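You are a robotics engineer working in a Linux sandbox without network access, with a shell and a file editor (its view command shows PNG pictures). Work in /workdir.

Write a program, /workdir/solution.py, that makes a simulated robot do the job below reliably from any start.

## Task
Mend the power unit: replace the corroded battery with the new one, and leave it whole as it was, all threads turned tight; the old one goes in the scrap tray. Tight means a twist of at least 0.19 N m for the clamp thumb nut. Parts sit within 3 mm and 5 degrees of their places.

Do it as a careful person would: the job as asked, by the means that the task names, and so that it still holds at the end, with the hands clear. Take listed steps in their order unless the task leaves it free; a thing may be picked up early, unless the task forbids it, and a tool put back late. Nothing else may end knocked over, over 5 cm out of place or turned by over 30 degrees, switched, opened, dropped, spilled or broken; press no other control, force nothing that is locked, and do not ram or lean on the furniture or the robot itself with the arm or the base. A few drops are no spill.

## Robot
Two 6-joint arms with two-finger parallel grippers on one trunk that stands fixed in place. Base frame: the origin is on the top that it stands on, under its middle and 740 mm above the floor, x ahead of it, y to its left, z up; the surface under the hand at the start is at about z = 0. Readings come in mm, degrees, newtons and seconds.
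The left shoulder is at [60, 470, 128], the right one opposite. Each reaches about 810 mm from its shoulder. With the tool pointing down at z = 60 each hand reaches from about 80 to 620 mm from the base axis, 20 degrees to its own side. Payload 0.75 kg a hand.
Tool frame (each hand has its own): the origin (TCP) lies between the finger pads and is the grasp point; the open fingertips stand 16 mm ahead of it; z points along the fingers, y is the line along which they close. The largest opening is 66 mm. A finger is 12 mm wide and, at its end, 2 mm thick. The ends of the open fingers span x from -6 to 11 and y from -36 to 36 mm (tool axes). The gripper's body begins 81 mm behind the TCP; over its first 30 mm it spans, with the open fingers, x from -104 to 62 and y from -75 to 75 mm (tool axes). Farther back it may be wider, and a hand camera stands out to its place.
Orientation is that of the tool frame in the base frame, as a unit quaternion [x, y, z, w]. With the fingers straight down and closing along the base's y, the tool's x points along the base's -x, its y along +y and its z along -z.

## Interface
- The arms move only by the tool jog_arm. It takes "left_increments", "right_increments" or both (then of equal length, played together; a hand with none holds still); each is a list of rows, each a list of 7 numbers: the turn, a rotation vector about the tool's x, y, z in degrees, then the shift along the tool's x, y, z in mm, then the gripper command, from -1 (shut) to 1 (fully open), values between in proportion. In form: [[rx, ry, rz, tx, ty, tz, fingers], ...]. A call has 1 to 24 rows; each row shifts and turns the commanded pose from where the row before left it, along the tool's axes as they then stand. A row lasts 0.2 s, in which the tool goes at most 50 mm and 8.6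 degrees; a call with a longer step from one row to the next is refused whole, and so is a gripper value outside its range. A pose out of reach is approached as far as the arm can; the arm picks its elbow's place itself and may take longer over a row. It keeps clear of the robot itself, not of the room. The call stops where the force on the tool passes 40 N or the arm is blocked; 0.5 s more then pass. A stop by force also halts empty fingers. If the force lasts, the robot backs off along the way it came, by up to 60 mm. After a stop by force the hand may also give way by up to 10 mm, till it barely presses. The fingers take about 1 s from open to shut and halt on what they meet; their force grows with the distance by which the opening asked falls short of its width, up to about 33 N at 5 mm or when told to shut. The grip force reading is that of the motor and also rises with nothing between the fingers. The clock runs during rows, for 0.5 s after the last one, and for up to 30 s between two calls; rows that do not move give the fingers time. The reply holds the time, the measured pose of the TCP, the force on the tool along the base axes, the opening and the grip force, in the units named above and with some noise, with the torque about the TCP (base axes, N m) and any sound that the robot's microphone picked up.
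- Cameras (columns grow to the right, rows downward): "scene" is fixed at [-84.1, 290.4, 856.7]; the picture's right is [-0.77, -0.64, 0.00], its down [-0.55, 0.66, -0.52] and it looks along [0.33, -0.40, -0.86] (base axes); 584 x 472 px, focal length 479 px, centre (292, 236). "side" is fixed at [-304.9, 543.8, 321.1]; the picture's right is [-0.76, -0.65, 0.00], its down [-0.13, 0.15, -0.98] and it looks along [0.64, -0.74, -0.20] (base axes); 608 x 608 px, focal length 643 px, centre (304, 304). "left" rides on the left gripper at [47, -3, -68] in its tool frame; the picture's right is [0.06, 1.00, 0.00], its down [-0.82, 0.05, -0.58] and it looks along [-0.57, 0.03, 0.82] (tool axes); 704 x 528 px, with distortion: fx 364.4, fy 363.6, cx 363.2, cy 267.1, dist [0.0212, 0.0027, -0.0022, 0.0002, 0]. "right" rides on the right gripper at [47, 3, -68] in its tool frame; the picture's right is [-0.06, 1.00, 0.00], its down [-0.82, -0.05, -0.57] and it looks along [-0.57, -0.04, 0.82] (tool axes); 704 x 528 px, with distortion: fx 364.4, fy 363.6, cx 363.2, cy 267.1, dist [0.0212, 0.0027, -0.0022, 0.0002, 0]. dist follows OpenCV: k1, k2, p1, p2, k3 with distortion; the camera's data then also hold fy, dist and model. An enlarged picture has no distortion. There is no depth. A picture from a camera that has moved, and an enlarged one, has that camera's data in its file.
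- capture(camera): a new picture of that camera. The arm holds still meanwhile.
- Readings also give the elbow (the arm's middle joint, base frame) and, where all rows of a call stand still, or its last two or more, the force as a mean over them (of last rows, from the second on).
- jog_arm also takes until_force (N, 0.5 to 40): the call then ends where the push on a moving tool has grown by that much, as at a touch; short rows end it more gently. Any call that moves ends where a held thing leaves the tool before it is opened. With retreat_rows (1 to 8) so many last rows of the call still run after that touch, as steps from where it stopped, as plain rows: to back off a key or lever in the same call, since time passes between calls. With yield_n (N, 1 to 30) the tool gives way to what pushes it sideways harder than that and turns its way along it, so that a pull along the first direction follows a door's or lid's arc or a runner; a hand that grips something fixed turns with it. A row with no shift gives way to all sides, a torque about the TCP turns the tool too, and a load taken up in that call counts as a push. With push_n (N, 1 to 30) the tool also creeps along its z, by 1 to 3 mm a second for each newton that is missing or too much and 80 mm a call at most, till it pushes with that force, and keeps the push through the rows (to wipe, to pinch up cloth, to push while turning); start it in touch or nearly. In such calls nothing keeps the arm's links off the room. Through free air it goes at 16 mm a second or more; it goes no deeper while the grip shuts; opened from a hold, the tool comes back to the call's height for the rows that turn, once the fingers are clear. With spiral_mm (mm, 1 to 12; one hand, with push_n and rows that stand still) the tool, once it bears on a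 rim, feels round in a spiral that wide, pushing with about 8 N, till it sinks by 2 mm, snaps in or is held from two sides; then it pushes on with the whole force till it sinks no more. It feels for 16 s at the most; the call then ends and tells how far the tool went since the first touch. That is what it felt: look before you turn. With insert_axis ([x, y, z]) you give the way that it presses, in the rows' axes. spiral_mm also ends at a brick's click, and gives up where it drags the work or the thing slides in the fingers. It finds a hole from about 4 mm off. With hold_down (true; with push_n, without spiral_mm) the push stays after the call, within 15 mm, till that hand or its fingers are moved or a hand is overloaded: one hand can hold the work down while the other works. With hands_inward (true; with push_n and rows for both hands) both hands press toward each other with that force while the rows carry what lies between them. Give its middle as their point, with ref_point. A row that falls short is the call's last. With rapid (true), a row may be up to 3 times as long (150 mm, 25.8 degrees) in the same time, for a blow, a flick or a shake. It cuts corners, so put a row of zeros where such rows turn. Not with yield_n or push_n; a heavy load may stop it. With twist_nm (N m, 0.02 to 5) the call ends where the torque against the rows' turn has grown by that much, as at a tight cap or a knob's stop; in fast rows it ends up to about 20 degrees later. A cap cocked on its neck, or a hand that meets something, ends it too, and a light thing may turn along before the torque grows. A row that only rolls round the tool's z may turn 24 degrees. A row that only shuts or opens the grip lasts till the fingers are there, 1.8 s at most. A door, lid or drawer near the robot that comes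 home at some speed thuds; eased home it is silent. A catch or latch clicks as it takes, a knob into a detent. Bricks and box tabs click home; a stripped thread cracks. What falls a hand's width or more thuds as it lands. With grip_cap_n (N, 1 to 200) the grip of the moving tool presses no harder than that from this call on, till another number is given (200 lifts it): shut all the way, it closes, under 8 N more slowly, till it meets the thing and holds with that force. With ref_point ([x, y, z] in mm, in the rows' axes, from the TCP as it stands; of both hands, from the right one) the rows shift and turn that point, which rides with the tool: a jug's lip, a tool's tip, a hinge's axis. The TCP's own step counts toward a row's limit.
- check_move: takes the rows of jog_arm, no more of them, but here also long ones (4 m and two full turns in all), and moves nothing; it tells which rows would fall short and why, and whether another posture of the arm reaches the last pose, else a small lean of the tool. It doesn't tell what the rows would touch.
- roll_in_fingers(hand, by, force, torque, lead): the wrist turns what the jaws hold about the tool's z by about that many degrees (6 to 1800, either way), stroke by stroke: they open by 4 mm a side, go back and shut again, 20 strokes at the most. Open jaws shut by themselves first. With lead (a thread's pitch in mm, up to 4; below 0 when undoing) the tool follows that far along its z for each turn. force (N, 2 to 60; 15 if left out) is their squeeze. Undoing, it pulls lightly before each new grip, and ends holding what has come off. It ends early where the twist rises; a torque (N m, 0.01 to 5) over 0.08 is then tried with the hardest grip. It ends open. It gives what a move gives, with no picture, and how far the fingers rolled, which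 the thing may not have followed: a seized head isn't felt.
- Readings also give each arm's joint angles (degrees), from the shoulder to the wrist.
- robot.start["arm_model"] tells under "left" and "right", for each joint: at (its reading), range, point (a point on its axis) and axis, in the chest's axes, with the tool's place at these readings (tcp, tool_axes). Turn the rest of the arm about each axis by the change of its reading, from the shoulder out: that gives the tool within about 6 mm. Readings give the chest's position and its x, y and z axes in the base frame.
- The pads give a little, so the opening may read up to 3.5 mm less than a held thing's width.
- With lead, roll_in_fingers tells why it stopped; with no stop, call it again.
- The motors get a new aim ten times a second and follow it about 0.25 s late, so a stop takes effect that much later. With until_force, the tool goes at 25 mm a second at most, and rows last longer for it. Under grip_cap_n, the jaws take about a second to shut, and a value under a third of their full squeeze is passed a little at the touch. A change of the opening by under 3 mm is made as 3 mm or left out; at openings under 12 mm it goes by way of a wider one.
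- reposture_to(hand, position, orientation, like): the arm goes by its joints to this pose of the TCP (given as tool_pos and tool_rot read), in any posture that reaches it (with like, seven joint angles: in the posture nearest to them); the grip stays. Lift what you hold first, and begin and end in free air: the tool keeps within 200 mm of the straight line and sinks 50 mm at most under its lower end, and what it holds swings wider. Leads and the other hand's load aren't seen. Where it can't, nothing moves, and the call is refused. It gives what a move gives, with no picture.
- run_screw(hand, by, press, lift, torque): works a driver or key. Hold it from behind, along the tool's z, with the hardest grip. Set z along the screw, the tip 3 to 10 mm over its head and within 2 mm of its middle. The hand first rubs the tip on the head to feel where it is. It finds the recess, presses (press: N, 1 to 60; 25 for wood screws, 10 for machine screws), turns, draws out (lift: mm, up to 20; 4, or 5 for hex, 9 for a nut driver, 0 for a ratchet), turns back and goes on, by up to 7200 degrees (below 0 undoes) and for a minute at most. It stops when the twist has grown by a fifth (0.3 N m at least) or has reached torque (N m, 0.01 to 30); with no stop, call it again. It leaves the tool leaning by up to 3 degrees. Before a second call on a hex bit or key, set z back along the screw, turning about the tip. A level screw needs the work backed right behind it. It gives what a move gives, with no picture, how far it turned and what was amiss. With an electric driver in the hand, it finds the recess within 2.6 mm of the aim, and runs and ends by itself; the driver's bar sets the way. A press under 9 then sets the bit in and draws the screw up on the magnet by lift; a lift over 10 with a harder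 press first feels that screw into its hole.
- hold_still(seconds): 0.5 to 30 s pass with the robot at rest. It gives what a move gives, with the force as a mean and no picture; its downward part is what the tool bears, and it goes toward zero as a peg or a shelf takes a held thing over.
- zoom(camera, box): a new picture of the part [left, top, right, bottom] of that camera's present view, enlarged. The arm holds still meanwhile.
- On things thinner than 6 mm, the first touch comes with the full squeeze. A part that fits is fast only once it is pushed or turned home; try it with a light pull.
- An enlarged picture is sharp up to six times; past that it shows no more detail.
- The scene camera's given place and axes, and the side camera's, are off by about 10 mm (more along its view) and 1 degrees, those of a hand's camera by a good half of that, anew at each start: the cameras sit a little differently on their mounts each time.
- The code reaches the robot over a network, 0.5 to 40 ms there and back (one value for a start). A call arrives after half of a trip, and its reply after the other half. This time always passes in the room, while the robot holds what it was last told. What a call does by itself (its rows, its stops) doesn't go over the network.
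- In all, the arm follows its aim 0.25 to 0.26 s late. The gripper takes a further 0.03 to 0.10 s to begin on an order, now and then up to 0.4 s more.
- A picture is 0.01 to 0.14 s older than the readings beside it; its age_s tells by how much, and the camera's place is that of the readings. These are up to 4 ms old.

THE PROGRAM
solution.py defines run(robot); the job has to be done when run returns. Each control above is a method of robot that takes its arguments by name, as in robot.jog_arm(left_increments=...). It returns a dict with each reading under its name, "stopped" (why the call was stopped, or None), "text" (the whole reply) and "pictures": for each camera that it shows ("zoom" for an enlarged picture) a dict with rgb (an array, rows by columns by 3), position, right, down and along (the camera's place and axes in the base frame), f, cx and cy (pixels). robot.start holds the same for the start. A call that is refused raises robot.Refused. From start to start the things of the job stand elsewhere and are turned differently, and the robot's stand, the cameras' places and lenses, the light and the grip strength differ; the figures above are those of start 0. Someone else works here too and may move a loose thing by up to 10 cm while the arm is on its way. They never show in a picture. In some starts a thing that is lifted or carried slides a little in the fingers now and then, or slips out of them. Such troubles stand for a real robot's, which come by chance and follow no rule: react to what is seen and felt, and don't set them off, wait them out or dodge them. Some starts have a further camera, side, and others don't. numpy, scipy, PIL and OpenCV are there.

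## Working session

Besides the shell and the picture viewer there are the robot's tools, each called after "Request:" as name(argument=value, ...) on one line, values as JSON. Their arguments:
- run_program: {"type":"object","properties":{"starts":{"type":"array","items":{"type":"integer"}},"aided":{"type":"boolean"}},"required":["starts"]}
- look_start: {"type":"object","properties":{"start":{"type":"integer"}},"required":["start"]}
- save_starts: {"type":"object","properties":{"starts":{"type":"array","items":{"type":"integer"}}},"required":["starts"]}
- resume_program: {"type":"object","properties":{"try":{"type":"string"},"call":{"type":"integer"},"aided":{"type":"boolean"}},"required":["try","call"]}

Start 0 reads:
time: 0.0
left_tool_pos: [287.8, 38.3, 267.0]
left_tool_rot: [0.001, 1.0, 0.005, -0.003]
left_ft_force: [-1.0, -0.2, 0.3]
left_torque: [-0.01, -0.01, 0.01]
left_gripper_width: 65.9
left_grasp_force: 0.1
left_joint angles: [62.2, 33.9, 0.0, 32.0, 0.0, 114.9, 62.1]
left_elbow: [161.0, 278.0, 344.0]
right_tool_pos: [301.9, -289.1, 344.0]
right_tool_rot: [-0.001, 1.0, -0.001, -0.003]
right_ft_force: [-0.4, 0.8, 0.0]
right_torque: [0.0, 0.04, 0.01]
right_gripper_width: 65.9
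right_grasp_force: 0.1
right_joint angles: [36.7, -6.6, 0.0, 74.9, 0.1, 112.1, 36.6]
right_elbow: [80.1, -455.1, 433.2]
chest position: [-0.0, 0.1, 128.1]
chest axes: [[1.0, -0.0004, 0.0], [0.0004, 1.0, 0.0], [0.0, 0.0, 1.0]]
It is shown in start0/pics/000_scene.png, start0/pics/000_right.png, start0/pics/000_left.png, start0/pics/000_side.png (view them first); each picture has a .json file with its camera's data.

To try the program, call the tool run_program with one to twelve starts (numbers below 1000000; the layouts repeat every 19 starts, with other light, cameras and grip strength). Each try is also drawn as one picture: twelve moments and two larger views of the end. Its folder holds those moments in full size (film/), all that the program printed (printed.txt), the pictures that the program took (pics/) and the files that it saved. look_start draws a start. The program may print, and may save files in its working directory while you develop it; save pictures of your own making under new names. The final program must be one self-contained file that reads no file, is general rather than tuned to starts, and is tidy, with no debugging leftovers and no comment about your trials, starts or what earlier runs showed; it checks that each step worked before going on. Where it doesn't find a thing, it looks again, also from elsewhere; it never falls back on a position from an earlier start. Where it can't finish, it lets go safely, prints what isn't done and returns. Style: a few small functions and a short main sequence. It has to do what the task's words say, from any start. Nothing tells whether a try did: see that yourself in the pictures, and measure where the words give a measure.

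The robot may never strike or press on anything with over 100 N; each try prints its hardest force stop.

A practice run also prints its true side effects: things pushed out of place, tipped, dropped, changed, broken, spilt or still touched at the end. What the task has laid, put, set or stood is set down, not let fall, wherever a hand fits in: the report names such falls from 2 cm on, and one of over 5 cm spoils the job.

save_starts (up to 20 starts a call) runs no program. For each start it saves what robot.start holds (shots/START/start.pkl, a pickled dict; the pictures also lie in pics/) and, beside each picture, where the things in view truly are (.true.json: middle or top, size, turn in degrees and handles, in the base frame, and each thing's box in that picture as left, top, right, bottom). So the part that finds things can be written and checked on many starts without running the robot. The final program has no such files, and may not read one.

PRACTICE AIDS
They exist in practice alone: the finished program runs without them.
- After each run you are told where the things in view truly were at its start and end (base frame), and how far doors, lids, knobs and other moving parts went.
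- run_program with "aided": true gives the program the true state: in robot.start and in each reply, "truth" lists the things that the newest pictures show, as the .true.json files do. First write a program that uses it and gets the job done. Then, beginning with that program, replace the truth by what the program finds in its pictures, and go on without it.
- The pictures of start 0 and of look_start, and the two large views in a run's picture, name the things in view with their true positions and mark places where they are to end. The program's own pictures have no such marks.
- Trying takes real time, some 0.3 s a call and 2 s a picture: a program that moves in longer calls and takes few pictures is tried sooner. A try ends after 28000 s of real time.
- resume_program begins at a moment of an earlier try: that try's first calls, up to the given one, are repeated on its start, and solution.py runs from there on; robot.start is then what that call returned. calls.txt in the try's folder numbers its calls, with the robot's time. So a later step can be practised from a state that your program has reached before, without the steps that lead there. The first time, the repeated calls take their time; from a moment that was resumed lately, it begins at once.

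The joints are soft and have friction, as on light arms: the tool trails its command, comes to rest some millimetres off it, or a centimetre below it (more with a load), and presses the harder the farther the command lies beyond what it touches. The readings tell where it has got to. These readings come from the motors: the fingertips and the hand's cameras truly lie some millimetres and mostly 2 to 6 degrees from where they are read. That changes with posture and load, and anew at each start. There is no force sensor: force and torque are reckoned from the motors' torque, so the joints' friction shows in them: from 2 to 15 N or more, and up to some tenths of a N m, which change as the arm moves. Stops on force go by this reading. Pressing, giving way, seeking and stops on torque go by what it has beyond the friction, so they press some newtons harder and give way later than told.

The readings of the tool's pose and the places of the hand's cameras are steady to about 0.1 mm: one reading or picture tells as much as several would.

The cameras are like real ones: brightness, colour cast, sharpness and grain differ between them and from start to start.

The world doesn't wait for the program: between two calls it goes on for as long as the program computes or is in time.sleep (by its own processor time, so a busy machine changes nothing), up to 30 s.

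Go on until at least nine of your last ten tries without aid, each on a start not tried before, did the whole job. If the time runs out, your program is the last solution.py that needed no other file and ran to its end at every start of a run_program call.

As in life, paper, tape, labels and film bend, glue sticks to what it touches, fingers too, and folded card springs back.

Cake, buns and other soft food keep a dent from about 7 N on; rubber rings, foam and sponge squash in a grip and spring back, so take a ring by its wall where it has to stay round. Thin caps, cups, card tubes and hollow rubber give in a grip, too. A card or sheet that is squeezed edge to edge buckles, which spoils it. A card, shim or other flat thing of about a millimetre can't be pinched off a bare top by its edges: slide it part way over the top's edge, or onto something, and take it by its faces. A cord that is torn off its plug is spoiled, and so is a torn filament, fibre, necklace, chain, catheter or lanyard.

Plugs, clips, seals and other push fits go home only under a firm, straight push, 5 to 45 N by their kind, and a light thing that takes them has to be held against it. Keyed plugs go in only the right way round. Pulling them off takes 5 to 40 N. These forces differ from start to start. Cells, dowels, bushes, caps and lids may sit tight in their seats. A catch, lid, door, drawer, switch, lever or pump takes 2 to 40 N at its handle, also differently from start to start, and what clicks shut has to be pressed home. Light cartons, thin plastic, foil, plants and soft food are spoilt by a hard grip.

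```bash
cd /workdir; ls -laR . | head -60; nproc; python3 -c "import cv2, scipy, numpy; print(cv2.__version__, scipy.__version__, numpy.__version__)"; for f in start0/pics/*.json; do echo $f; cat $f; echo; done
```

```text
.:
total 16
drwxr-xr-x  4 agent agent 4096 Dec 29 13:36 .
drwxr-xr-x 22 root  root  4096 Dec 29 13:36 ..
drwxr-xr-x  2 agent agent 4096 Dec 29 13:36 pics
drwxr-xr-x  3 agent agent 4096 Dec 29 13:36 start0

./pics:
total 8
drwxr-xr-x 2 agent agent 4096 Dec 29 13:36 .
drwxr-xr-x 4 agent agent 4096 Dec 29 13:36 ..

./start0:
total 12
drwxr-xr-x 3 agent agent 4096 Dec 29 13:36 .
drwxr-xr-x 4 agent agent 4096 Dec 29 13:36 ..
drwxr-xr-x 2 agent agent 4096 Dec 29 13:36 pics

./start0/pics:
total 1856
drwxr-xr-x 2 agent agent   4096 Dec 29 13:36 .
drwxr-xr-x 3 agent agent   4096 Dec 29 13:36 ..
-rw-r--r-- 1 agent agent    271 Jan  1  1970 000_left.json
-rw-r--r-- 1 agent agent 505923 Jan  1  1970 000_left.png
-rw-r--r-- 1 agent agent    274 Jan  1  1970 000_right.json
-rw-r--r-- 1 agent agent 421974 Jan  1  1970 000_right.png
-rw-r--r-- 1 agent agent    196 Jan  1  1970 000_scene.json
-rw-r--r-- 1 agent agent 393574 Jan  1  1970 000_scene.png
-rw-r--r-- 1 agent agent    196 Jan  1  1970 000_side.json
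-rw-r--r-- 1 agent agent 542964 Jan  1  1970 000_side.png
2
4.12.0 1.16.1 2.3.5
start0/pics/000_left.json
{"position": [240.6, 35.7, 335.7], "right": [-0.0576, 0.9983, 0.0123], "down": [0.8202, 0.0403, 0.5706], "along": [0.5691, 0.043, -0.8212], "f": 364.4, "cx": 363.2, "cy": 267.1, "fy": 363.6, "dist": [0.0212, 0.0027, -0.0022, 0.0002, 0], "model": "radial", "age_s": 0.081}
start0/pics/000_right.json
{"position": [255.5, -286.0, 413.2], "right": [0.0584, 0.9983, -0.0022], "down": [0.8207, -0.0467, 0.5695], "along": [0.5685, -0.035, -0.822], "f": 364.4, "cx": 363.2, "cy": 267.1, "fy": 363.6, "dist": [0.0212, 0.0027, -0.0022, 0.0002, 0], "model": "radial", "age_s": 0.087}
start0/pics/000_scene.json
{"position": [-84.1, 290.4, 856.7], "right": [-0.7707, -0.6372, 0.0], "down": [-0.5461, 0.6606, -0.5152], "along": [0.3283, -0.3971, -0.8571], "f": 479.4, "cx": 292.0, "cy": 236.0, "age_s": 0.067}
start0/pics/000_side.json
{"position": [-304.9, 543.8, 321.1], "right": [-0.7561, -0.6545, 0.0], "down": [-0.1307, 0.151, -0.9799], "along": [0.6413, -0.7408, -0.1997], "f": 642.9, "cx": 304.0, "cy": 304.0, "age_s": 0.061}
```

View /workdir/start0/pics/000_scene.png

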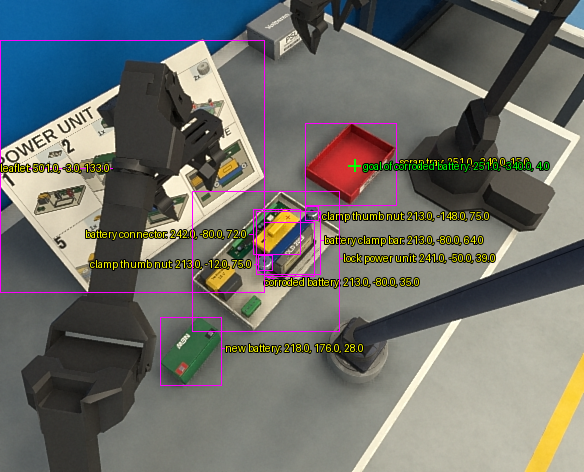

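View /workdir/start0/pics/000_right.png

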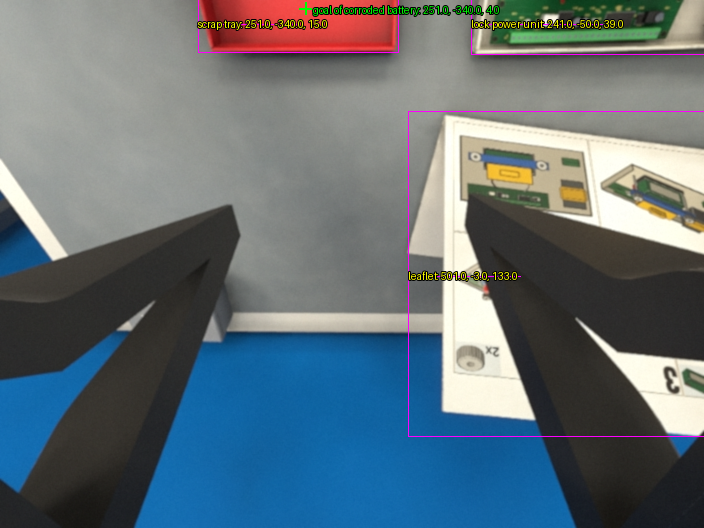

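View /workdir/start0/pics/000_left.png

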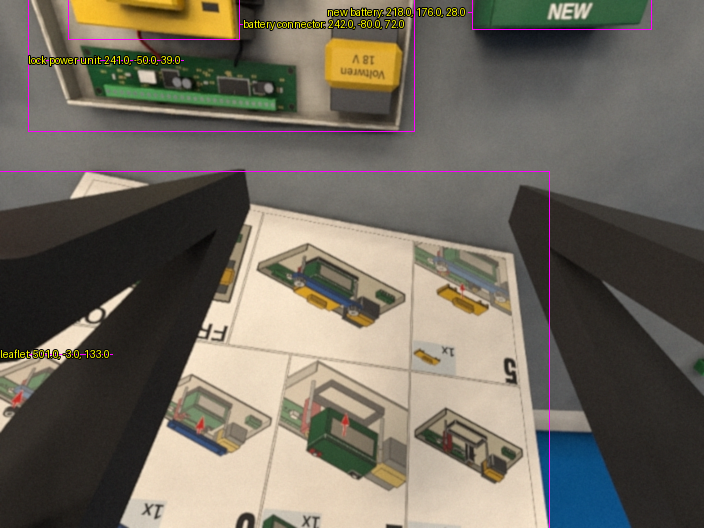

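View /workdir/start0/pics/000_side.png

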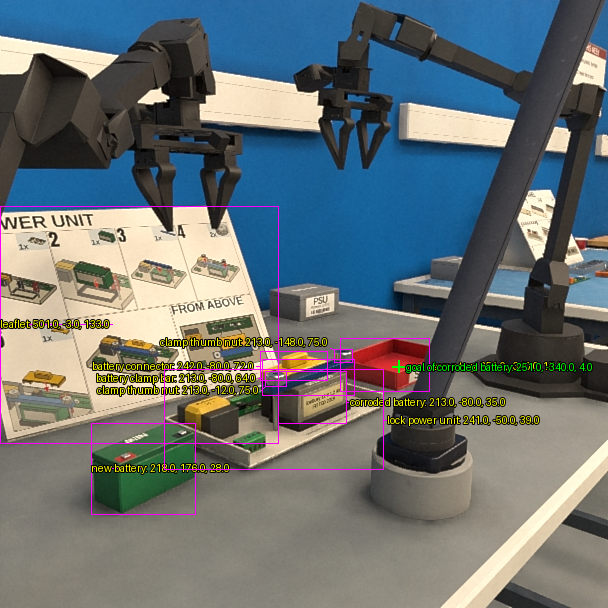

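Request:
save_starts(starts=[0,1,2,3,4,5,6,7,8,9,10,11,12,13,14,15,16,17,18])

```text
shots/0: start.pkl, pics/000_scene.true.json, pics/000_right.true.json, pics/000_left.true.json, pics/000_side.true.json
shots/1: start.pkl, pics/000_scene.true.json, pics/000_right.true.json, pics/000_left.true.json, pics/000_side.true.json
shots/2: start.pkl, pics/000_scene.true.json, pics/000_right.true.json, pics/000_left.true.json, pics/000_side.true.json
shots/3: start.pkl, pics/000_scene.true.json, pics/000_right.true.json, pics/000_left.true.json, pics/000_side.true.json
shots/4: start.pkl, pics/000_scene.true.json, pics/000_right.true.json, pics/000_left.true.json, pics/000_side.true.json
shots/5: start.pkl, pics/000_scene.true.json, pics/000_right.true.json, pics/000_left.true.json, pics/000_side.true.json
shots/6: start.pkl, pics/000_scene.true.json, pics/000_right.true.json, pics/000_left.true.json, pics/000_side.true.json
shots/7: start.pkl, pics/000_scene.true.json, pics/000_right.true.json, pics/000_left.true.json, pics/000_side.true.json
shots/8: start.pkl, pics/000_scene.true.json, pics/000_right.true.json, pics/000_left.true.json, pics/000_side.true.json
shots/9: start.pkl, pics/000_scene.true.json, pics/000_right.true.json, pics/000_left.true.json, pics/000_side.true.json
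shots/10: start.pkl, pics/000_scene.true.json, pics/000_right.true.json, pics/000_left.true.json, pics/000_side.true.json
shots/11: start.pkl, pics/000_scene.true.json, pics/000_right.true.json, pics/000_left.true.json, pics/000_side.true.json
shots/12: start.pkl, pics/000_scene.true.json, pics/000_right.true.json, pics/000_left.true.json, pics/000_side.true.json
shots/13: start.pkl, pics/000_scene.true.json, pics/000_right.true.json, pics/000_left.true.json, pics/000_side.true.json
shots/14: start.pkl, pics/000_scene.true.json, pics/000_right.true.json, pics/000_left.true.json, pics/000_side.true.json
shots/15: start.pkl, pics/000_scene.true.json, pics/000_right.true.json, pics/000_left.true.json, pics/000_side.true.json
shots/16: start.pkl, pics/000_scene.true.json, pics/000_right.true.json, pics/000_left.true.json, pics/000_side.true.json
shots/17: start.pkl, pics/000_scene.true.json, pics/000_right.true.json, pics/000_left.true.json, pics/000_side.true.json
shots/18: start.pkl, pics/000_scene.true.json, pics/000_right.true.json, pics/000_left.true.json, pics/000_side.true.json
```

```bash
cd /workdir; ls -R shots/0; cat shots/0/pics/000_scene.true.json; echo; python3 -c "
import pickle
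d=pickle.load(open('shots/0/start.pkl','rb'))
for k,v in d.items():
    if k=='pictures':
        for c,p in v.items(): print(c,{a:(b.shape if a=='rgb' else b) for a,b in p.items()})
    else: print(k,repr(v))
"
```

```text
shots/0:
pics
start.pkl

shots/0/pics:
000_left.json
000_left.png
000_left.true.json
000_right.json
000_right.png
000_right.true.json
000_scene.json
000_scene.png
000_scene.true.json
000_side.json
000_side.png
000_side.true.json
{"time_s": 0.0, "things": [{"name": "new battery", "centre": [218.0, 176.0, 28.0], "size": [97.0, 43.0, 55.0], "yaw": 94.0, "tilt": 0, "foot_top_z": [0.0, 55.0], "box": [160, 317, 221, 385]}, {"name": "battery clamp bar", "centre": [213.0, -80.0, 64.0], "size": [164.0, 18.0, 10.0], "yaw": -90.0, "tilt": 0, "foot_top_z": [59.0, 69.0], "box": [256, 211, 320, 274]}, {"name": "clamp thumb nut", "centre": [213.0, -12.0, 75.0], "size": [25.0, 24.0, 12.0], "yaw": -90.0, "tilt": 0, "foot_top_z": [69.0, 81.0], "box": [258, 255, 272, 270]}, {"name": "clamp thumb nut", "centre": [213.0, -148.0, 75.0], "size": [25.0, 24.0, 12.0], "yaw": -90.0, "tilt": 0, "foot_top_z": [69.0, 81.0], "box": [305, 206, 318, 220]}, {"name": "battery connector", "centre": [242.0, -80.0, 72.0], "size": [92.0, 38.0, 26.0], "yaw": -90.0, "tilt": 0, "foot_top_z": [59.0, 85.0], "box": [253, 209, 300, 254]}, {"name": "corroded battery", "centre": [213.0, -80.0, 35.0], "size": [97.0, 43.0, 55.0], "yaw": -90.0, "tilt": 0, "foot_top_z": [7.0, 62.0], "box": [264, 222, 314, 276]}, {"name": "scrap tray", "top": [251.0, -340.0, 4.0], "size": [160.0, 110.0], "yaw": -90.0}, {"name": "lock power unit", "centre": [241.0, -50.0, 39.0], "size": [260.0, 150.0, 77.0], "yaw": -90.0, "tilt": 0, "foot_top_z": [0.0, 77.0], "box": [192, 191, 339, 331]}, {"name": "leaflet", "centre": [501.0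, -3.0, 133.0], "size": [420.0, 193.0, 265.0], "yaw": -98.0, "tilt": 0, "foot_top_z": [0.0, 265.0], "box": [0, 40, 264, 292]}, {"name": "scrap tray", "centre": [251.0, -340.0, 15.0], "size": [170.0, 120.0, 30.0], "yaw": -90.0, "tilt": 0, "foot_top_z": [0.0, 30.0], "box": [305, 123, 396, 205]}]}
stopped None
text 'time: 0.0\nleft_tool_pos: [287.8, 38.3, 267.0]\nleft_tool_rot: [0.001, 1.0, 0.005, -0.003]\nleft_ft_force: [-1.0, -0.2, 0.3]\nleft_torque: [-0.01, -0.01, 0.01]\nleft_gripper_width: 65.9\nleft_grasp_force: 0.1\nleft_joint angles: [62.2, 33.9, 0.0, 32.0, 0.0, 114.9, 62.1]\nleft_elbow: [161.0, 278.0, 344.0]\nright_tool_pos: [301.9, -289.1, 344.0]\nright_tool_rot: [-0.001, 1.0, -0.001, -0.003]\nright_ft_force: [-0.4, 0.8, 0.0]\nright_torque: [0.0, 0.04, 0.01]\nright_gripper_width: 65.9\nright_grasp_force: 0.1\nright_joint angles: [36.7, -6.6, 0.0, 74.9, 0.1, 112.1, 36.6]\nright_elbow: [80.1, -455.1, 433.2]\nchest position: [-0.0, 0.1, 128.1]\nchest axes: [[1.0, -0.0004, 0.0], [0.0004, 1.0, 0.0], [0.0, 0.0, 1.0]]'
time 0.0
left_tool_pos [287.8, 38.3, 267.0]
left_tool_rot [0.001, 1.0, 0.005, -0.003]
left_ft_force [-1.0, -0.2, 0.3]
left_torque [-0.01, -0.01, 0.01]
left_gripper_width 65.9
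left_grasp_force 0.1
left_joint angles [62.2, 33.9, 0.0, 32.0, 0.0, 114.9, 62.1]
left_elbow [161.0, 278.0, 344.0]
right_tool_pos [301.9, -289.1, 344.0]
right_tool_rot [-0.001, 1.0, -0.001, -0.003]
right_ft_force [-0.4, 0.8, 0.0]
right_torque [0.0, 0.04, 0.01]
right_gripper_width 65.9
right_grasp_force 0.1
right_joint angles [36.7, -6.6, 0.0, 74.9, 0.1, 112.1, 36.6]
right_elbow [80.1, -455.1, 433.2]
chest position [-0.0, 0.1, 128.1]
chest axes [[1.0, -0.0004, 0.0], [0.0004, 1.0, 0.0], [0.0, 0.0, 1.0]]
scene {'position': array([-84.1, 290.4, 856.7]), 'right': array([-0.7707, -0.6372,  0.    ]), 'down': array([-0.5461,  0.6606, -0.5152]), 'along': array([ 0.3283, -0.3971, -0.8571]), 'f': 479.4, 'cx': 292.0, 'cy': 236.0, 'age_s': 0.067, 'rgb': (472, 584, 3)}
right {'position': array([ 255.5, -286. ,  413.2]), 'right': array([ 0.0584,  0.9983, -0.0022]), 'down': array([ 0.8207, -0.0467,  0.5695]), 'along': array([ 0.5685, -0.035 , -0.822 ]), 'f': 364.4, 'cx': 363.2, 'cy': 267.1, 'fy': 363.6, 'dist': array([ 0.0212,  0.0027, -0.0022,  0.0002,  0.    ]), 'model': 'radial', 'age_s': 0.087, 'rgb': (528, 704, 3)}
left {'position': array([240.6,  35.7, 335.7]), 'right': array([-0.0576,  0.9983,  0.0123]), 'down': array([0.8202, 0.0403, 0.5706]), 'along': array([ 0.5691,  0.043 , -0.8212]), 'f': 364.4, 'cx': 363.2, 'cy': 267.1, 'fy': 363.6, 'dist': array([ 0.0212,  0.0027, -0.0022,  0.0002,  0.    ]), 'model': 'radial', 'age_s': 0.081, 'rgb': (528, 704, 3)}
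side {'position': array([-304.9,  543.8,  321.1]), 'right': array([-0.7561, -0.6545,  0.    ]), 'down': array([-0.1307,  0.151 , -0.9799]), 'along': array([ 0.6413, -0.7408, -0.1997]), 'f': 642.9, 'cx': 304.0, 'cy': 304.0, 'age_s': 0.061, 'rgb': (608, 608, 3)}
arm_model {'left': {'at': [62.18, 33.87, 0.01, 32.0, 0.0, 114.86, 62.06], 'range': [[-175.0, 175.0], [-104.0, 70.0], [0.0, 0.0], [2.0, 178.0], [-175.0, 175.0], [-105.0, 126.0], [-175.0, 175.0]], 'point': [[60.0, 470.0, -48.0], [60.0, 470.0, 0.0], [60.0, 470.0, 0.0], [161.1, 278.4, 215.9], [246.3, 117.0, 297.7], [288.9, 36.3, 338.6], [288.2, 37.4, 233.9]], 'axis': [[0.0, 0.0, -1.0], [0.8844, 0.4667, 0.0], [0.0, 0.0, 0.0], [0.8844, 0.4667, 0.0], [-0.4259, 0.8071, -0.4089], [0.8845, 0.4666, -0.0001], [0.006, -0.0112, 0.9999]], 'slides': [False, False, False, False, False, False, False], 'tcp': [287.7, 38.5, 138.9], 'tool_axes': [[-1.0, 0.0013, 0.0052], [0.0014, 0.9999, 0.0112], [-0.0052, 0.0112, -0.9999]]}, 'right': {'at': [36.72, -6.58, 0.0, 74.92, 0.11, 112.05, 36.62], 'range': [[-175.0, 175.0], [-104.0, 70.0], [0.0, 0.0], [2.0, 178.0], [-175.0, 175.0], [-105.0, 126.0], [-175.0, 175.0]], 'point': [[60.0, -470.0, -48.0], [60.0, -470.0, 0.0], [60.0, -470.0, 0.0], [79.9, -455.2, 304.9], [228.8, -344.1, 378.7], [303.3, -288.5, 415.6], [302.7, -288.8, 310.9]], 'axis': [[0.0, 0.0, 1.0], [-0.5979, 0.8016, 0.0], [0.0, 0.0, 0.0], [-0.5979, 0.8016, 0.0], [0.745, 0.5557, 0.3691], [-0.5985, 0.8011, 0.0019], [-0.0066, -0.0026, -1.0]], 'slides': [False, False, False, False, False, False, False], 'tcp': [302.1, -289.0, 215.9], 'tool_axes': [[-1.0, -0.0016, 0.0058], [-0.0017, 1.0, -0.0026], [-0.0058, -0.0026, -1.0]]}}
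```

```bash
cd /workdir; python3 -c "
import pickle,json,glob,os
for s in range(19):
    d=pickle.load(open(f'shots/{s}/start.pkl','rb'))
    th={}
    for f in glob.glob(f'shots/{s}/pics/*.true.json'):
        for t in json.load(open(f))['things']:
            if 'centre' in t: th[(t['name'],tuple(t['centre']))]=t
    print('--',s,list(d['pictures']),d['left_tool_pos'],d['right_tool_pos'],d['chest position'],d['chest axes'][0], d['pictures']['scene']['position'], d['pictures']['scene']['rgb'].shape,d['pictures']['scene']['f'], d['pictures']['left']['rgb'].shape,d['pictures']['left']['f'], d['arm_model']['left']['point'][1])
    for k,t in sorted(th.items()): print('   ',t['name'],t['centre'],t['size'],t['yaw'])
"
python3 -c "
import cv2,numpy as np
ims=[cv2.resize(cv2.imread(f'/workdir/shots/{s}/pics/000_scene.png'),(584,472)) for s in range(19)]
ims.append(ims[0]*0)
for k in range(0,20,6):
    a=ims[k:k+6]; a+= [ims[0]*0]*(6-len(a))
    cv2.imwrite(f'/tmp/m{k}.png',np.vstack([np.hstack(a[:3]),np.hstack(a[3:])]))
"
```

```text
-- 0 ['scene', 'right', 'left', 'side'] [287.8, 38.3, 267.0] [301.9, -289.1, 344.0] [-0.0, 0.1, 128.1] [1.0, -0.0004, 0.0] [-84.1 290.4 856.7] (472, 584, 3) 479.4 (528, 704, 3) 364.4 [60.0, 470.0, 0.0]
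    battery clamp bar [213.0, -80.0, 64.0] [164.0, 18.0, 10.0] -90.0
    battery connector [242.0, -80.0, 72.0] [92.0, 38.0, 26.0] -90.0
    clamp thumb nut [213.0, -148.0, 75.0] [25.0, 24.0, 12.0] -90.0
    clamp thumb nut [213.0, -12.0, 75.0] [25.0, 24.0, 12.0] -90.0
    corroded battery [213.0, -80.0, 35.0] [97.0, 43.0, 55.0] -90.0
    leaflet [501.0, -3.0, 133.0] [420.0, 193.0, 265.0] -98.0
    lock power unit [241.0, -50.0, 39.0] [260.0, 150.0, 77.0] -90.0
    new battery [218.0, 176.0, 28.0] [97.0, 43.0, 55.0] 94.0
    scrap tray [251.0, -340.0, 15.0] [170.0, 120.0, 30.0] -90.0
-- 1 ['scene', 'right', 'left', 'side'] [349.7, 60.2, 225.2] [325.0, -263.5, 251.0] [-0.0, -0.1, 128.0] [1.0, -0.0004, 0.0] [ -19.5  478.1 1161.4] (472, 584, 3) 648.4 (528, 704, 3) 364.4 [60.0, 470.0, 0.0]
    battery clamp bar [263.0, -80.0, 64.0] [164.0, 18.0, 10.0] -90.0
    battery connector [292.0, -80.0, 72.0] [92.0, 38.0, 26.0] -90.0
    clamp thumb nut [263.0, -148.0, 75.0] [25.0, 24.0, 12.0] -90.0
    clamp thumb nut [263.0, -12.0, 75.0] [25.0, 24.0, 12.0] -90.0
    corroded battery [263.0, -80.0, 35.0] [97.0, 43.0, 55.0] -90.0
    leaflet [643.0, -8.0, 133.0] [420.0, 193.0, 265.0] -89.0
    lock power unit [291.0, -50.0, 39.0] [260.0, 150.0, 77.0] -90.0
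    new battery [435.0, 88.0, 28.0] [97.0, 43.0, 55.0] 110.0
    scrap tray [301.0, -340.0, 15.0] [170.0, 120.0, 30.0] -90.0
-- 2 ['scene', 'right', 'left', 'side'] [289.9, 9.6, 225.6] [424.4, -402.9, 261.2] [-0.0, 0.2, 128.2] [1.0, -0.0004, 0.0] [ -27.2 -603.8  768. ] (472, 584, 3) 537.5 (528, 704, 3) 364.4 [60.0, 470.0, 0.0]
    battery clamp bar [213.0, -80.0, 64.0] [164.0, 18.0, 10.0] -90.0
    battery connector [242.0, -80.0, 72.0] [92.0, 38.0, 26.0] -90.0
    clamp thumb nut [213.0, -148.0, 75.0] [25.0, 24.0, 12.0] -90.0
    clamp thumb nut [213.0, -12.0, 75.0] [25.0, 24.0, 12.0] -90.0
    corroded battery [213.0, -80.0, 35.0] [97.0, 43.0, 55.0] -90.0
    leaflet [567.0, 17.0, 133.0] [420.0, 193.0, 265.0] -85.0
    lock power unit [241.0, -50.0, 39.0] [260.0, 150.0, 77.0] -90.0
    new battery [262.0, 190.0, 28.0] [97.0, 43.0, 55.0] 36.0
    product box [646.0, -570.0, 30.0] [130.0, 100.0, 60.0] -93.0
    scrap tray [251.0, -340.0, 15.0] [170.0, 120.0, 30.0] -90.0
-- 3 ['scene', 'right', 'left', 'side'] [290.4, 0.1, 224.9] [316.0, -274.7, 334.4] [-0.0, -0.1, 128.1] [1.0, -0.0004, 0.0] [ -76.1  526.  1071.1] (472, 584, 3) 648.4 (528, 704, 3) 364.4 [60.0, 470.0, 0.0]
    battery clamp bar [263.0, -130.0, 64.0] [164.0, 18.0, 10.0] -90.0
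    battery connector [292.0, -130.0, 72.0] [92.0, 38.0, 26.0] -90.0
    clamp thumb nut [263.0, -198.0, 75.0] [25.0, 24.0, 12.0] -90.0
    clamp thumb nut [263.0, -62.0, 75.0] [25.0, 24.0, 12.0] -90.0
    corroded battery [263.0, -130.0, 35.0] [97.0, 43.0, 55.0] -90.0
    leaflet [586.0, -113.0, 133.0] [420.0, 193.0, 265.0] -100.0
    lock power unit [291.0, -100.0, 39.0] [260.0, 150.0, 77.0] -90.0
    new battery [385.0, 121.0, 28.0] [97.0, 43.0, 55.0] -28.0
    scrap tray [301.0, -390.0, 15.0] [170.0, 120.0, 30.0] -90.0
-- 4 ['scene', 'right', 'left', 'side'] [325.3, 141.0, 227.3] [326.9, -136.1, 252.2] [0.2, 0.1, 127.9] [1.0, -0.0004, 0.0] [-365.9 -849.2  782. ] (472, 584, 3) 648.4 (528, 704, 3) 364.4 [60.0, 470.0, 0.0]
    battery clamp bar [263.0, -30.0, 64.0] [164.0, 18.0, 10.0] -90.0
    battery connector [292.0, -30.0, 72.0] [92.0, 38.0, 26.0] -90.0
    clamp thumb nut [263.0, -98.0, 75.0] [25.0, 24.0, 12.0] -90.0
    clamp thumb nut [263.0, 38.0, 75.0] [25.0, 24.0, 12.0] -90.0
    corroded battery [263.0, -30.0, 35.0] [97.0, 43.0, 55.0] -90.0
    leaflet [597.0, -112.0, 133.0] [420.0, 193.0, 265.0] -94.0
    lock power unit [291.0, 0.0, 39.0] [260.0, 150.0, 77.0] -90.0
    new battery [397.0, 210.0, 28.0] [97.0, 43.0, 55.0] -33.0
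    scrap tray [301.0, -290.0, 15.0] [170.0, 120.0, 30.0] -90.0
-- 5 ['scene', 'right', 'left', 'side'] [353.0, 37.7, 225.9] [319.1, -270.0, 273.0] [-0.1, 0.1, 128.0] [1.0, -0.0004, 0.0] [-144.5  830.7  788.6] (472, 584, 3) 648.4 (528, 704, 3) 364.4 [60.0, 470.0, 0.0]
    battery clamp bar [213.0, -80.0, 64.0] [164.0, 18.0, 10.0] -90.0
    battery connector [242.0, -80.0, 72.0] [92.0, 38.0, 26.0] -90.0
    clamp thumb nut [213.0, -148.0, 75.0] [25.0, 24.0, 12.0] -90.0
    clamp thumb nut [213.0, -12.0, 75.0] [25.0, 24.0, 12.0] -90.0
    corroded battery [213.0, -80.0, 35.0] [97.0, 43.0, 55.0] -90.0
    leaflet [593.0, 23.0, 133.0] [420.0, 193.0, 265.0] -84.0
    lock power unit [241.0, -50.0, 39.0] [260.0, 150.0, 77.0] -90.0
    new battery [202.0, 155.0, 28.0] [97.0, 43.0, 55.0] -169.0
    scrap tray [251.0, -340.0, 15.0] [170.0, 120.0, 30.0] -90.0
-- 6 ['scene', 'right', 'left', 'side'] [289.7, 10.7, 224.9] [375.8, -315.5, 275.0] [-0.0, 0.0, 128.2] [1.0, -0.0004, 0.0] [-309.2  373.3  587. ] (472, 584, 3) 518.2 (528, 704, 3) 364.4 [60.0, 470.0, 0.0]
    battery clamp bar [263.0, -130.0, 64.0] [164.0, 18.0, 10.0] -90.0
    battery connector [292.0, -130.0, 72.0] [92.0, 38.0, 26.0] -90.0
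    clamp thumb nut [263.0, -198.0, 75.0] [25.0, 24.0, 12.0] -90.0
    clamp thumb nut [263.0, -62.0, 75.0] [25.0, 24.0, 12.0] -90.0
    corroded battery [263.0, -130.0, 35.0] [97.0, 43.0, 55.0] -90.0
    leaflet [584.0, -224.0, 133.0] [420.0, 193.0, 265.0] -76.0
    lock power unit [291.0, -100.0, 39.0] [260.0, 150.0, 77.0] -90.0
    new battery [333.0, 220.0, 28.0] [97.0, 43.0, 55.0] -152.0
    scrap tray [301.0, -390.0, 15.0] [170.0, 120.0, 30.0] -90.0
-- 7 ['scene', 'right', 'left', 'side'] [397.0, 470.7, 297.7] [255.6, -398.7, 301.6] [0.1, -0.0, 128.0] [1.0, 0.0, 0.0] [-79.6 542.5 933.2] (472, 584, 3) 648.4 (528, 704, 3) 364.4 [60.0, 470.0, 0.0]
    battery clamp bar [213.0, -180.0, 64.0] [164.0, 18.0, 10.0] -90.0
    battery connector [242.0, -180.0, 72.0] [92.0, 38.0, 26.0] -90.0
    clamp thumb nut [213.0, -248.0, 75.0] [25.0, 24.0, 12.0] -90.0
    clamp thumb nut [213.0, -112.0, 75.0] [25.0, 24.0, 12.0] -90.0
    corroded battery [213.0, -180.0, 35.0] [97.0, 43.0, 55.0] -90.0
    leaflet [524.0, -150.0, 133.0] [420.0, 193.0, 265.0] -94.0
    lock power unit [241.0, -150.0, 39.0] [260.0, 150.0, 77.0] -90.0
    new battery [249.0, 99.0, 28.0] [97.0, 43.0, 55.0] 137.0
    scrap tray [251.0, -440.0, 15.0] [170.0, 120.0, 30.0] -90.0
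    sealed screw tub [646.0, 330.0, 32.0] [68.0, 68.0, 64.0] -86.0
    terminal block [586.0, 430.0, 8.0] [45.0, 18.0, 16.0] -83.0
-- 8 ['scene', 'right', 'left', 'side'] [283.9, 61.9, 266.0] [300.6, -187.5, 266.4] [0.0, -0.2, 128.1] [1.0, -0.0004, 0.0] [-93.6 234.7 805.7] (472, 584, 3) 609.7 (528, 704, 3) 364.4 [60.0, 470.0, 0.0]
    battery clamp bar [263.0, -30.0, 64.0] [164.0, 18.0, 10.0] -90.0
    battery connector [292.0, -30.0, 72.0] [92.0, 38.0, 26.0] -90.0
    clamp thumb nut [263.0, -98.0, 75.0] [25.0, 24.0, 12.0] -90.0
    clamp thumb nut [263.0, 38.0, 75.0] [25.0, 24.0, 12.0] -90.0
    corroded battery [263.0, -30.0, 35.0] [97.0, 43.0, 55.0] -90.0
    leaflet [529.0, -107.0, 133.0] [420.0, 193.0, 265.0] -76.0
    lock power unit [291.0, 0.0, 39.0] [260.0, 150.0, 77.0] -90.0
    new battery [317.0, 179.0, 28.0] [97.0, 43.0, 55.0] 3.0
    scrap tray [301.0, -290.0, 15.0] [170.0, 120.0, 30.0] -90.0
-- 9 ['scene', 'right', 'left', 'side'] [396.6, 469.6, 264.9] [300.7, -291.1, 268.6] [-0.0, -0.1, 128.0] [1.0, 0.0, 0.0] [-375.9 -434.3  692.2] (472, 584, 3) 634.6 (528, 704, 3) 364.4 [60.0, 470.0, 0.0]
    battery clamp bar [263.0, -130.0, 64.0] [164.0, 18.0, 10.0] -90.0
    battery connector [292.0, -130.0, 72.0] [92.0, 38.0, 26.0] -90.0
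    clamp thumb nut [263.0, -198.0, 75.0] [25.0, 24.0, 12.0] -90.0
    clamp thumb nut [263.0, -62.0, 75.0] [25.0, 24.0, 12.0] -90.0
    corroded battery [263.0, -130.0, 35.0] [97.0, 43.0, 55.0] -90.0
    leaflet [603.0, -56.0, 133.0] [420.0, 193.0, 265.0] -107.0
    lock power unit [291.0, -100.0, 39.0] [260.0, 150.0, 77.0] -90.0
    new battery [351.0, 178.0, 28.0] [97.0, 43.0, 55.0] 91.0
    scrap tray [301.0, -390.0, 15.0] [170.0, 120.0, 30.0] -90.0
    sealed screw tub [696.0, 380.0, 32.0] [68.0, 68.0, 64.0] -86.0
    terminal block [636.0, 480.0, 8.0] [45.0, 18.0, 16.0] -83.0
-- 10 ['scene', 'right', 'left', 'side'] [395.1, 470.7, 204.2] [299.0, -388.5, 326.9] [0.1, 0.1, 128.1] [1.0, 0.0, 0.0] [-196.9  432.6  917.1] (472, 584, 3) 648.4 (528, 704, 3) 364.4 [60.0, 470.0, 0.0]
    battery clamp bar [263.0, -180.0, 64.0] [164.0, 18.0, 10.0] -90.0
    battery connector [292.0, -180.0, 72.0] [92.0, 38.0, 26.0] -90.0
    clamp thumb nut [263.0, -248.0, 75.0] [25.0, 24.0, 12.0] -90.0
    clamp thumb nut [263.0, -112.0, 75.0] [25.0, 24.0, 12.0] -90.0
    corroded battery [263.0, -180.0, 35.0] [97.0, 43.0, 55.0] -90.0
    leaflet [543.0, -189.0, 133.0] [420.0, 193.0, 265.0] -91.0
    lock power unit [291.0, -150.0, 39.0] [260.0, 150.0, 77.0] -90.0
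    new battery [341.0, 100.0, 28.0] [97.0, 43.0, 55.0] 102.0
    scrap tray [301.0, -440.0, 15.0] [170.0, 120.0, 30.0] -90.0
    sealed screw tub [696.0, 330.0, 32.0] [68.0, 68.0, 64.0] -86.0
    terminal block [636.0, 430.0, 8.0] [45.0, 18.0, 16.0] -83.0
-- 11 ['scene', 'right', 'left', 'side'] [395.5, 470.7, 204.4] [326.1, -456.1, 325.2] [-0.0, 0.1, 127.9] [1.0, -0.0004, 0.0] [-301.9  625.   744.2] (472, 584, 3) 584.6 (528, 704, 3) 364.4 [60.0, 470.0, 0.0]
    battery clamp bar [213.0, -180.0, 64.0] [164.0, 18.0, 10.0] -90.0
    battery connector [242.0, -180.0, 72.0] [92.0, 38.0, 26.0] -90.0
    clamp thumb nut [213.0, -248.0, 75.0] [25.0, 24.0, 12.0] -90.0
    clamp thumb nut [213.0, -112.0, 75.0] [25.0, 24.0, 12.0] -90.0
    corroded battery [213.0, -180.0, 35.0] [97.0, 43.0, 55.0] -90.0
    leaflet [497.0, -245.0, 133.0] [420.0, 193.0, 265.0] -99.0
    new battery [166.0, 110.0, 28.0] [97.0, 43.0, 55.0] -77.0
    scrap tray [251.0, -440.0, 15.0] [170.0, 120.0, 30.0] -90.0
    sealed screw tub [646.0, 330.0, 32.0] [68.0, 68.0, 64.0] -86.0
    terminal block [586.0, 430.0, 8.0] [45.0, 18.0, 16.0] -83.0
-- 12 ['scene', 'right', 'left', 'side'] [340.8, 97.5, 226.0] [296.3, -194.6, 261.1] [0.1, 0.1, 128.0] [1.0, -0.0004, 0.0] [-246.9  361.5  735.8] (472, 584, 3) 579.3 (528, 704, 3) 364.4 [60.0, 470.0, 0.0]
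    battery clamp bar [163.0, -30.0, 64.0] [164.0, 18.0, 10.0] -90.0
    battery connector [192.0, -30.0, 72.0] [92.0, 38.0, 26.0] -90.0
    clamp thumb nut [163.0, -98.0, 75.0] [25.0, 24.0, 12.0] -90.0
    clamp thumb nut [163.0, 38.0, 75.0] [25.0, 24.0, 12.0] -90.0
    corroded battery [163.0, -30.0, 35.0] [97.0, 43.0, 55.0] -90.0
    leaflet [473.0, 38.0, 133.0] [420.0, 193.0, 265.0] -77.0
    lock power unit [191.0, 0.0, 39.0] [260.0, 150.0, 77.0] -90.0
    new battery [122.0, 203.0, 28.0] [97.0, 43.0, 55.0] -137.0
    scrap tray [201.0, -290.0, 15.0] [170.0, 120.0, 30.0] -90.0
-- 13 ['scene', 'right', 'left', 'side'] [351.7, 45.1, 225.7] [376.4, -262.5, 227.4] [-0.0, 0.0, 128.0] [1.0, -0.0004, 0.0] [-137.1  718.   952.8] (472, 584, 3) 648.4 (528, 704, 3) 364.4 [60.0, 470.0, 0.0]
    battery clamp bar [263.0, -80.0, 64.0] [164.0, 18.0, 10.0] -90.0
    battery connector [292.0, -80.0, 72.0] [92.0, 38.0, 26.0] -90.0
    clamp thumb nut [263.0, -148.0, 75.0] [25.0, 24.0, 12.0] -90.0
    clamp thumb nut [263.0, -12.0, 75.0] [25.0, 24.0, 12.0] -90.0
    corroded battery [263.0, -80.0, 35.0] [97.0, 43.0, 55.0] -90.0
    leaflet [640.0, 18.0, 133.0] [420.0, 193.0, 265.0] -97.0
    lock power unit [291.0, -50.0, 39.0] [260.0, 150.0, 77.0] -90.0
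    new battery [314.0, 183.0, 28.0] [97.0, 43.0, 55.0] 135.0
    scrap tray [301.0, -340.0, 15.0] [170.0, 120.0, 30.0] -90.0
-- 14 ['scene', 'right', 'left', 'side'] [352.8, 34.3, 224.7] [279.4, -311.9, 345.3] [0.1, 0.2, 128.0] [1.0, 0.0, 0.0] [-260.6  180.7  700.4] (472, 584, 3) 648.4 (528, 704, 3) 364.4 [60.0, 470.0, 0.0]
    battery clamp bar [263.0, -130.0, 64.0] [164.0, 18.0, 10.0] -90.0
    battery connector [292.0, -130.0, 72.0] [92.0, 38.0, 26.0] -90.0
    clamp thumb nut [263.0, -198.0, 75.0] [25.0, 24.0, 12.0] -90.0
    clamp thumb nut [263.0, -62.0, 75.0] [25.0, 24.0, 12.0] -90.0
    corroded battery [263.0, -130.0, 35.0] [97.0, 43.0, 55.0] -90.0
    leaflet [591.0, -236.0, 133.0] [420.0, 193.0, 265.0] -75.0
    lock power unit [291.0, -100.0, 39.0] [260.0, 150.0, 77.0] -90.0
    new battery [394.0, 125.0, 28.0] [97.0, 43.0, 55.0] -9.0
    scrap tray [301.0, -390.0, 15.0] [170.0, 120.0, 30.0] -90.0
-- 15 ['scene', 'right', 'left', 'side'] [290.2, 15.0, 226.7] [301.7, -290.3, 332.4] [-0.1, 0.0, 128.0] [1.0, -0.0004, 0.0] [ 565.  -947.8  979. ] (472, 584, 3) 648.4 (528, 704, 3) 364.4 [60.0, 470.0, 0.0]
    battery clamp bar [263.0, -130.0, 64.0] [164.0, 18.0, 10.0] -90.0
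    battery connector [292.0, -130.0, 72.0] [92.0, 38.0, 26.0] -90.0
    clamp thumb nut [263.0, -198.0, 75.0] [25.0, 24.0, 12.0] -90.0
    clamp thumb nut [263.0, -62.0, 75.0] [25.0, 24.0, 12.0] -90.0
    corroded battery [263.0, -130.0, 35.0] [97.0, 43.0, 55.0] -90.0
    leaflet [574.0, -145.0, 133.0] [420.0, 193.0, 265.0] -105.0
    lock power unit [291.0, -100.0, 39.0] [260.0, 150.0, 77.0] -90.0
    new battery [398.0, 220.0, 28.0] [97.0, 43.0, 55.0] 93.0
    scrap tray [301.0, -390.0, 15.0] [170.0, 120.0, 30.0] -90.0
-- 16 ['scene', 'right', 'left', 'side'] [326.9, 137.6, 274.5] [335.4, -114.6, 250.6] [-0.0, -0.3, 127.9] [1.0, -0.0004, 0.0] [ -93.9  645.3 1102.8] (472, 584, 3) 648.4 (528, 704, 3) 364.4 [60.0, 470.0, 0.0]
    battery clamp bar [213.0, 20.0, 64.0] [164.0, 18.0, 10.0] -90.0
    battery connector [242.0, 20.0, 72.0] [92.0, 38.0, 26.0] -90.0
    clamp thumb nut [213.0, -48.0, 75.0] [25.0, 24.0, 12.0] -90.0
    clamp thumb nut [213.0, 88.0, 75.0] [25.0, 24.0, 12.0] -90.0
    corroded battery [213.0, 20.0, 35.0] [97.0, 43.0, 55.0] -90.0
    leaflet [522.0, -68.0, 133.0] [420.0, 193.0, 265.0] -84.0
    lock power unit [241.0, 50.0, 39.0] [260.0, 150.0, 77.0] -90.0
    new battery [389.0, 221.0, 28.0] [97.0, 43.0, 55.0] -83.0
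    scrap tray [251.0, -240.0, 15.0] [170.0, 120.0, 30.0] -90.0
-- 17 ['scene', 'right', 'left', 'side'] [342.4, 91.8, 226.1] [319.6, -152.5, 227.3] [0.0, 0.1, 128.1] [1.0, -0.0004, 0.0] [-173.7  542.4 1107. ] (472, 584, 3) 648.4 (528, 704, 3) 364.4 [60.0, 470.0, 0.0]
    battery clamp bar [263.0, -30.0, 64.0] [164.0, 18.0, 10.0] -90.0
    battery connector [292.0, -30.0, 72.0] [92.0, 38.0, 26.0] -90.0
    clamp thumb nut [263.0, -98.0, 75.0] [25.0, 24.0, 12.0] -90.0
    clamp thumb nut [263.0, 38.0, 75.0] [25.0, 24.0, 12.0] -90.0
    corroded battery [263.0, -30.0, 35.0] [97.0, 43.0, 55.0] -90.0
    leaflet [576.0, -97.0, 133.0] [420.0, 193.0, 265.0] -90.0
    lock power unit [291.0, 0.0, 39.0] [260.0, 150.0, 77.0] -90.0
    new battery [419.0, 191.0, 28.0] [97.0, 43.0, 55.0] 157.0
    scrap tray [301.0, -290.0, 15.0] [170.0, 120.0, 30.0] -90.0
-- 18 ['scene', 'right', 'left', 'side'] [290.6, 8.0, 225.4] [410.5, -345.9, 228.1] [-0.1, 0.1, 127.9] [1.0, -0.0004, 0.0] [ -77.7 -510.1  848. ] (472, 584, 3) 570.5 (528, 704, 3) 364.4 [60.0, 470.0, 0.0]
    battery clamp bar [213.0, -80.0, 64.0] [164.0, 18.0, 10.0] -90.0
    battery connector [242.0, -80.0, 72.0] [92.0, 38.0, 26.0] -90.0
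    clamp thumb nut [213.0, -148.0, 75.0] [25.0, 24.0, 12.0] -90.0
    clamp thumb nut [213.0, -12.0, 75.0] [25.0, 24.0, 12.0] -90.0
    corroded battery [213.0, -80.0, 35.0] [97.0, 43.0, 55.0] -90.0
    leaflet [491.0, 61.0, 133.0] [420.0, 193.0, 265.0] -84.0
    lock power unit [241.0, -50.0, 39.0] [260.0, 150.0, 77.0] -90.0
    new battery [204.0, 162.0, 28.0] [97.0, 43.0, 55.0] -125.0
    product box [646.0, -570.0, 30.0] [130.0, 100.0, 60.0] -93.0
    scrap tray [251.0, -340.0, 15.0] [170.0, 120.0, 30.0] -90.0
```

View /tmp/m0.png

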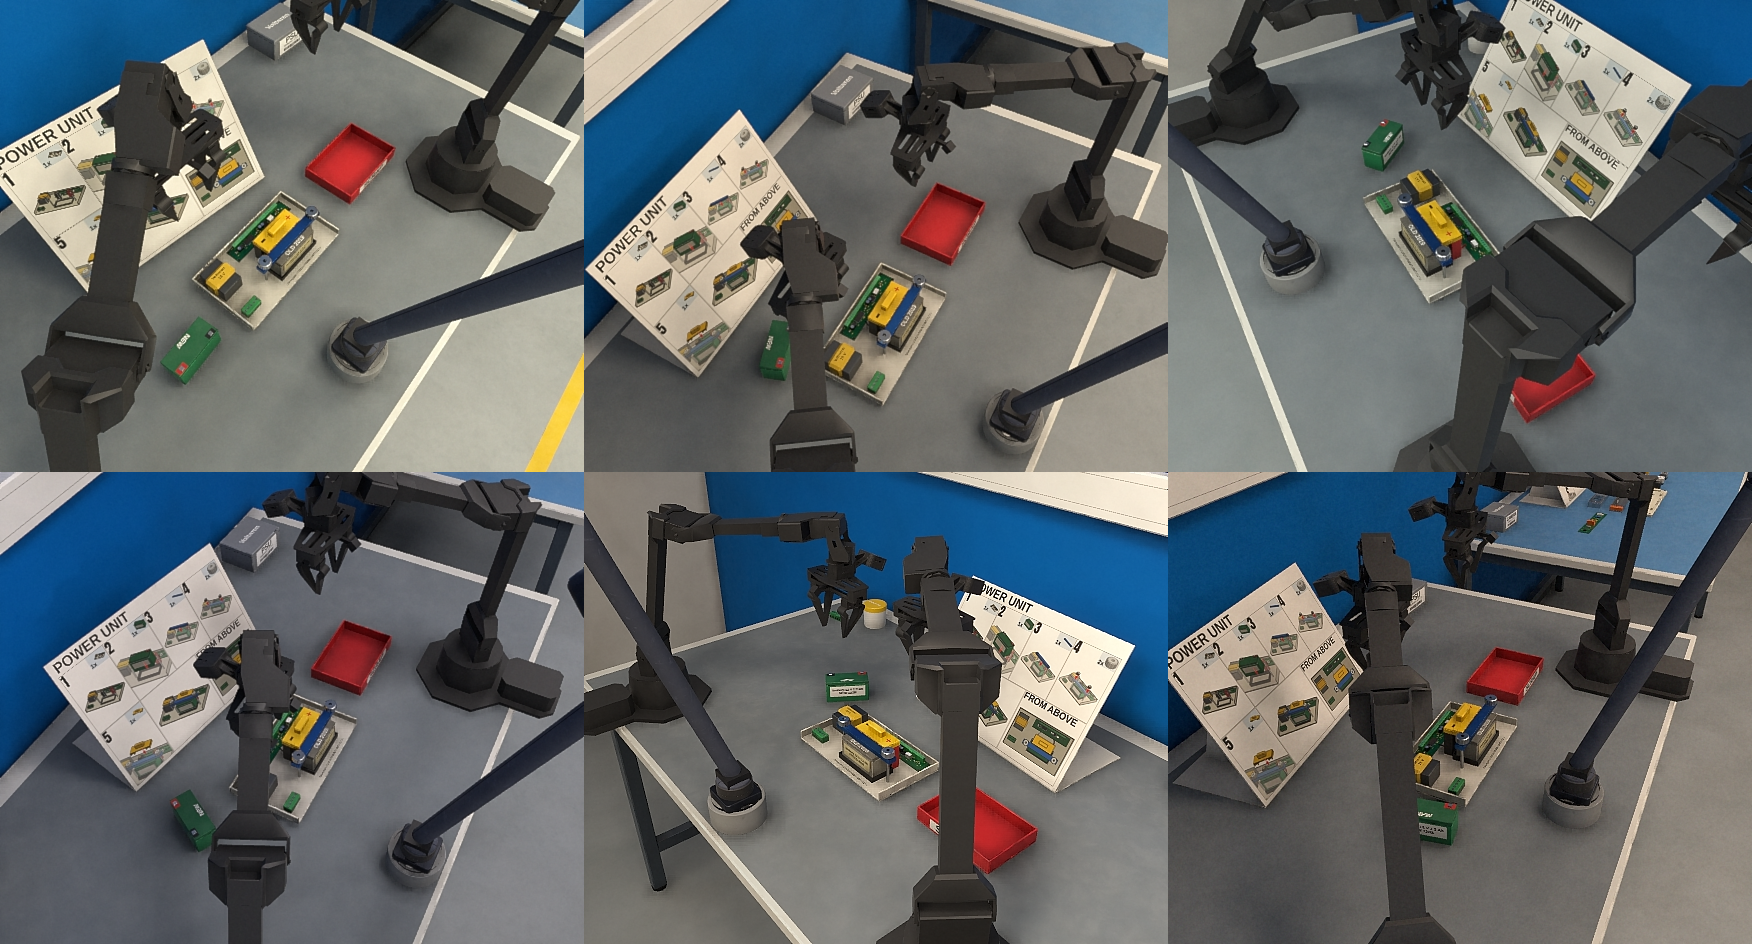

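```bash
cd /workdir; cat > solution.py <<'E'
import numpy as np, cv2
def run(robot):
    print([m for m in dir(robot) if not m.startswith('_')])
    r=robot.zoom(camera='side',box=[0,200,290,450]); print(r['text']); print({k:(v if k!='rgb' else v.shape) for k,v in r['pictures']['zoom'].items()})
    robot.zoom(camera='side',box=[230,320,390,440])
    robot.zoom(camera='side',box=[80,400,210,520])
    robot.zoom(camera='scene',box=[190,185,345,335])
    robot.zoom(camera='scene',box=[245,200,330,285])
    robot.zoom(camera='left',box=[250,220,540,400])
    robot.zoom(camera='left',box=[160,340,550,528])
    robot.zoom(camera='right',box=[440,110,704,260])
E
```

```text
(no output)
```

Request:
run_program(starts=[0], aided=true)

```text
start 0: the program ran to its end; ended at 0 s after 8 calls; force stops 0; side effects: none; picture: runs/002_start0/film.png
truly, at the start (base frame, mm): new battery middle [218.0, 176.0, 28.0], turned 94.0 degrees; battery clamp bar middle [213.0, -80.0, 64.0], turned -90.0 degrees; clamp thumb nut middle [213.0, -12.0, 75.0], turned -90.0 degrees; clamp thumb nut middle [213.0, -148.0, 75.0], turned -90.0 degrees; battery connector middle [242.0, -80.0, 72.0], turned -90.0 degrees; corroded battery middle [213.0, -80.0, 35.0], turned -90.0 degrees; scrap tray top [251.0, -340.0, 4.0], turned -90.0 degrees; lock power unit middle [241.0, -50.0, 39.0], turned -90.0 degrees; leaflet middle [501.0, -3.0, 133.0], turned -98.0 degrees; scrap tray middle [251.0, -340.0, 15.0], turned -90.0 degrees
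truly, at the end (base frame, mm): new battery middle [218.0, 176.0, 28.0], turned 94.0 degrees; battery clamp bar middle [213.0, -80.0, 64.0], turned -90.0 degrees; clamp thumb nut middle [213.0, -12.0, 75.0], turned -90.0 degrees; clamp thumb nut middle [213.0, -148.0, 75.0], turned -90.0 degrees; battery connector middle [242.0, -80.0, 72.0], turned -90.0 degrees; corroded battery middle [213.0, -80.0, 35.0], turned -90.0 degrees; scrap tray top [251.0, -340.0, 4.0], turned -90.0 degrees; lock power unit middle [241.0, -50.0, 39.0], turned -90.0 degrees; leaflet middle [501.0, -3.0, 133.0], turned -98.0 degrees; scrap tray middle [251.0, -340.0, 15.0], turned -90.0 degrees
['Refused', 'start']
2.10 times; it has an f, cx and cy of its own
{'position': array([-304.9,  543.8,  321.1]), 'right': array([-0.7561, -0.6545,  0.    ]), 'down': array([-0.1307,  0.151 , -0.9799]), 'along': array([ 0.6413, -0.7408, -0.1997]), 'f': 1347.8, 'cx': 637.4, 'cy': 260.0, 'age_s': 0.078, 'rgb': (608, 608, 3)}
```

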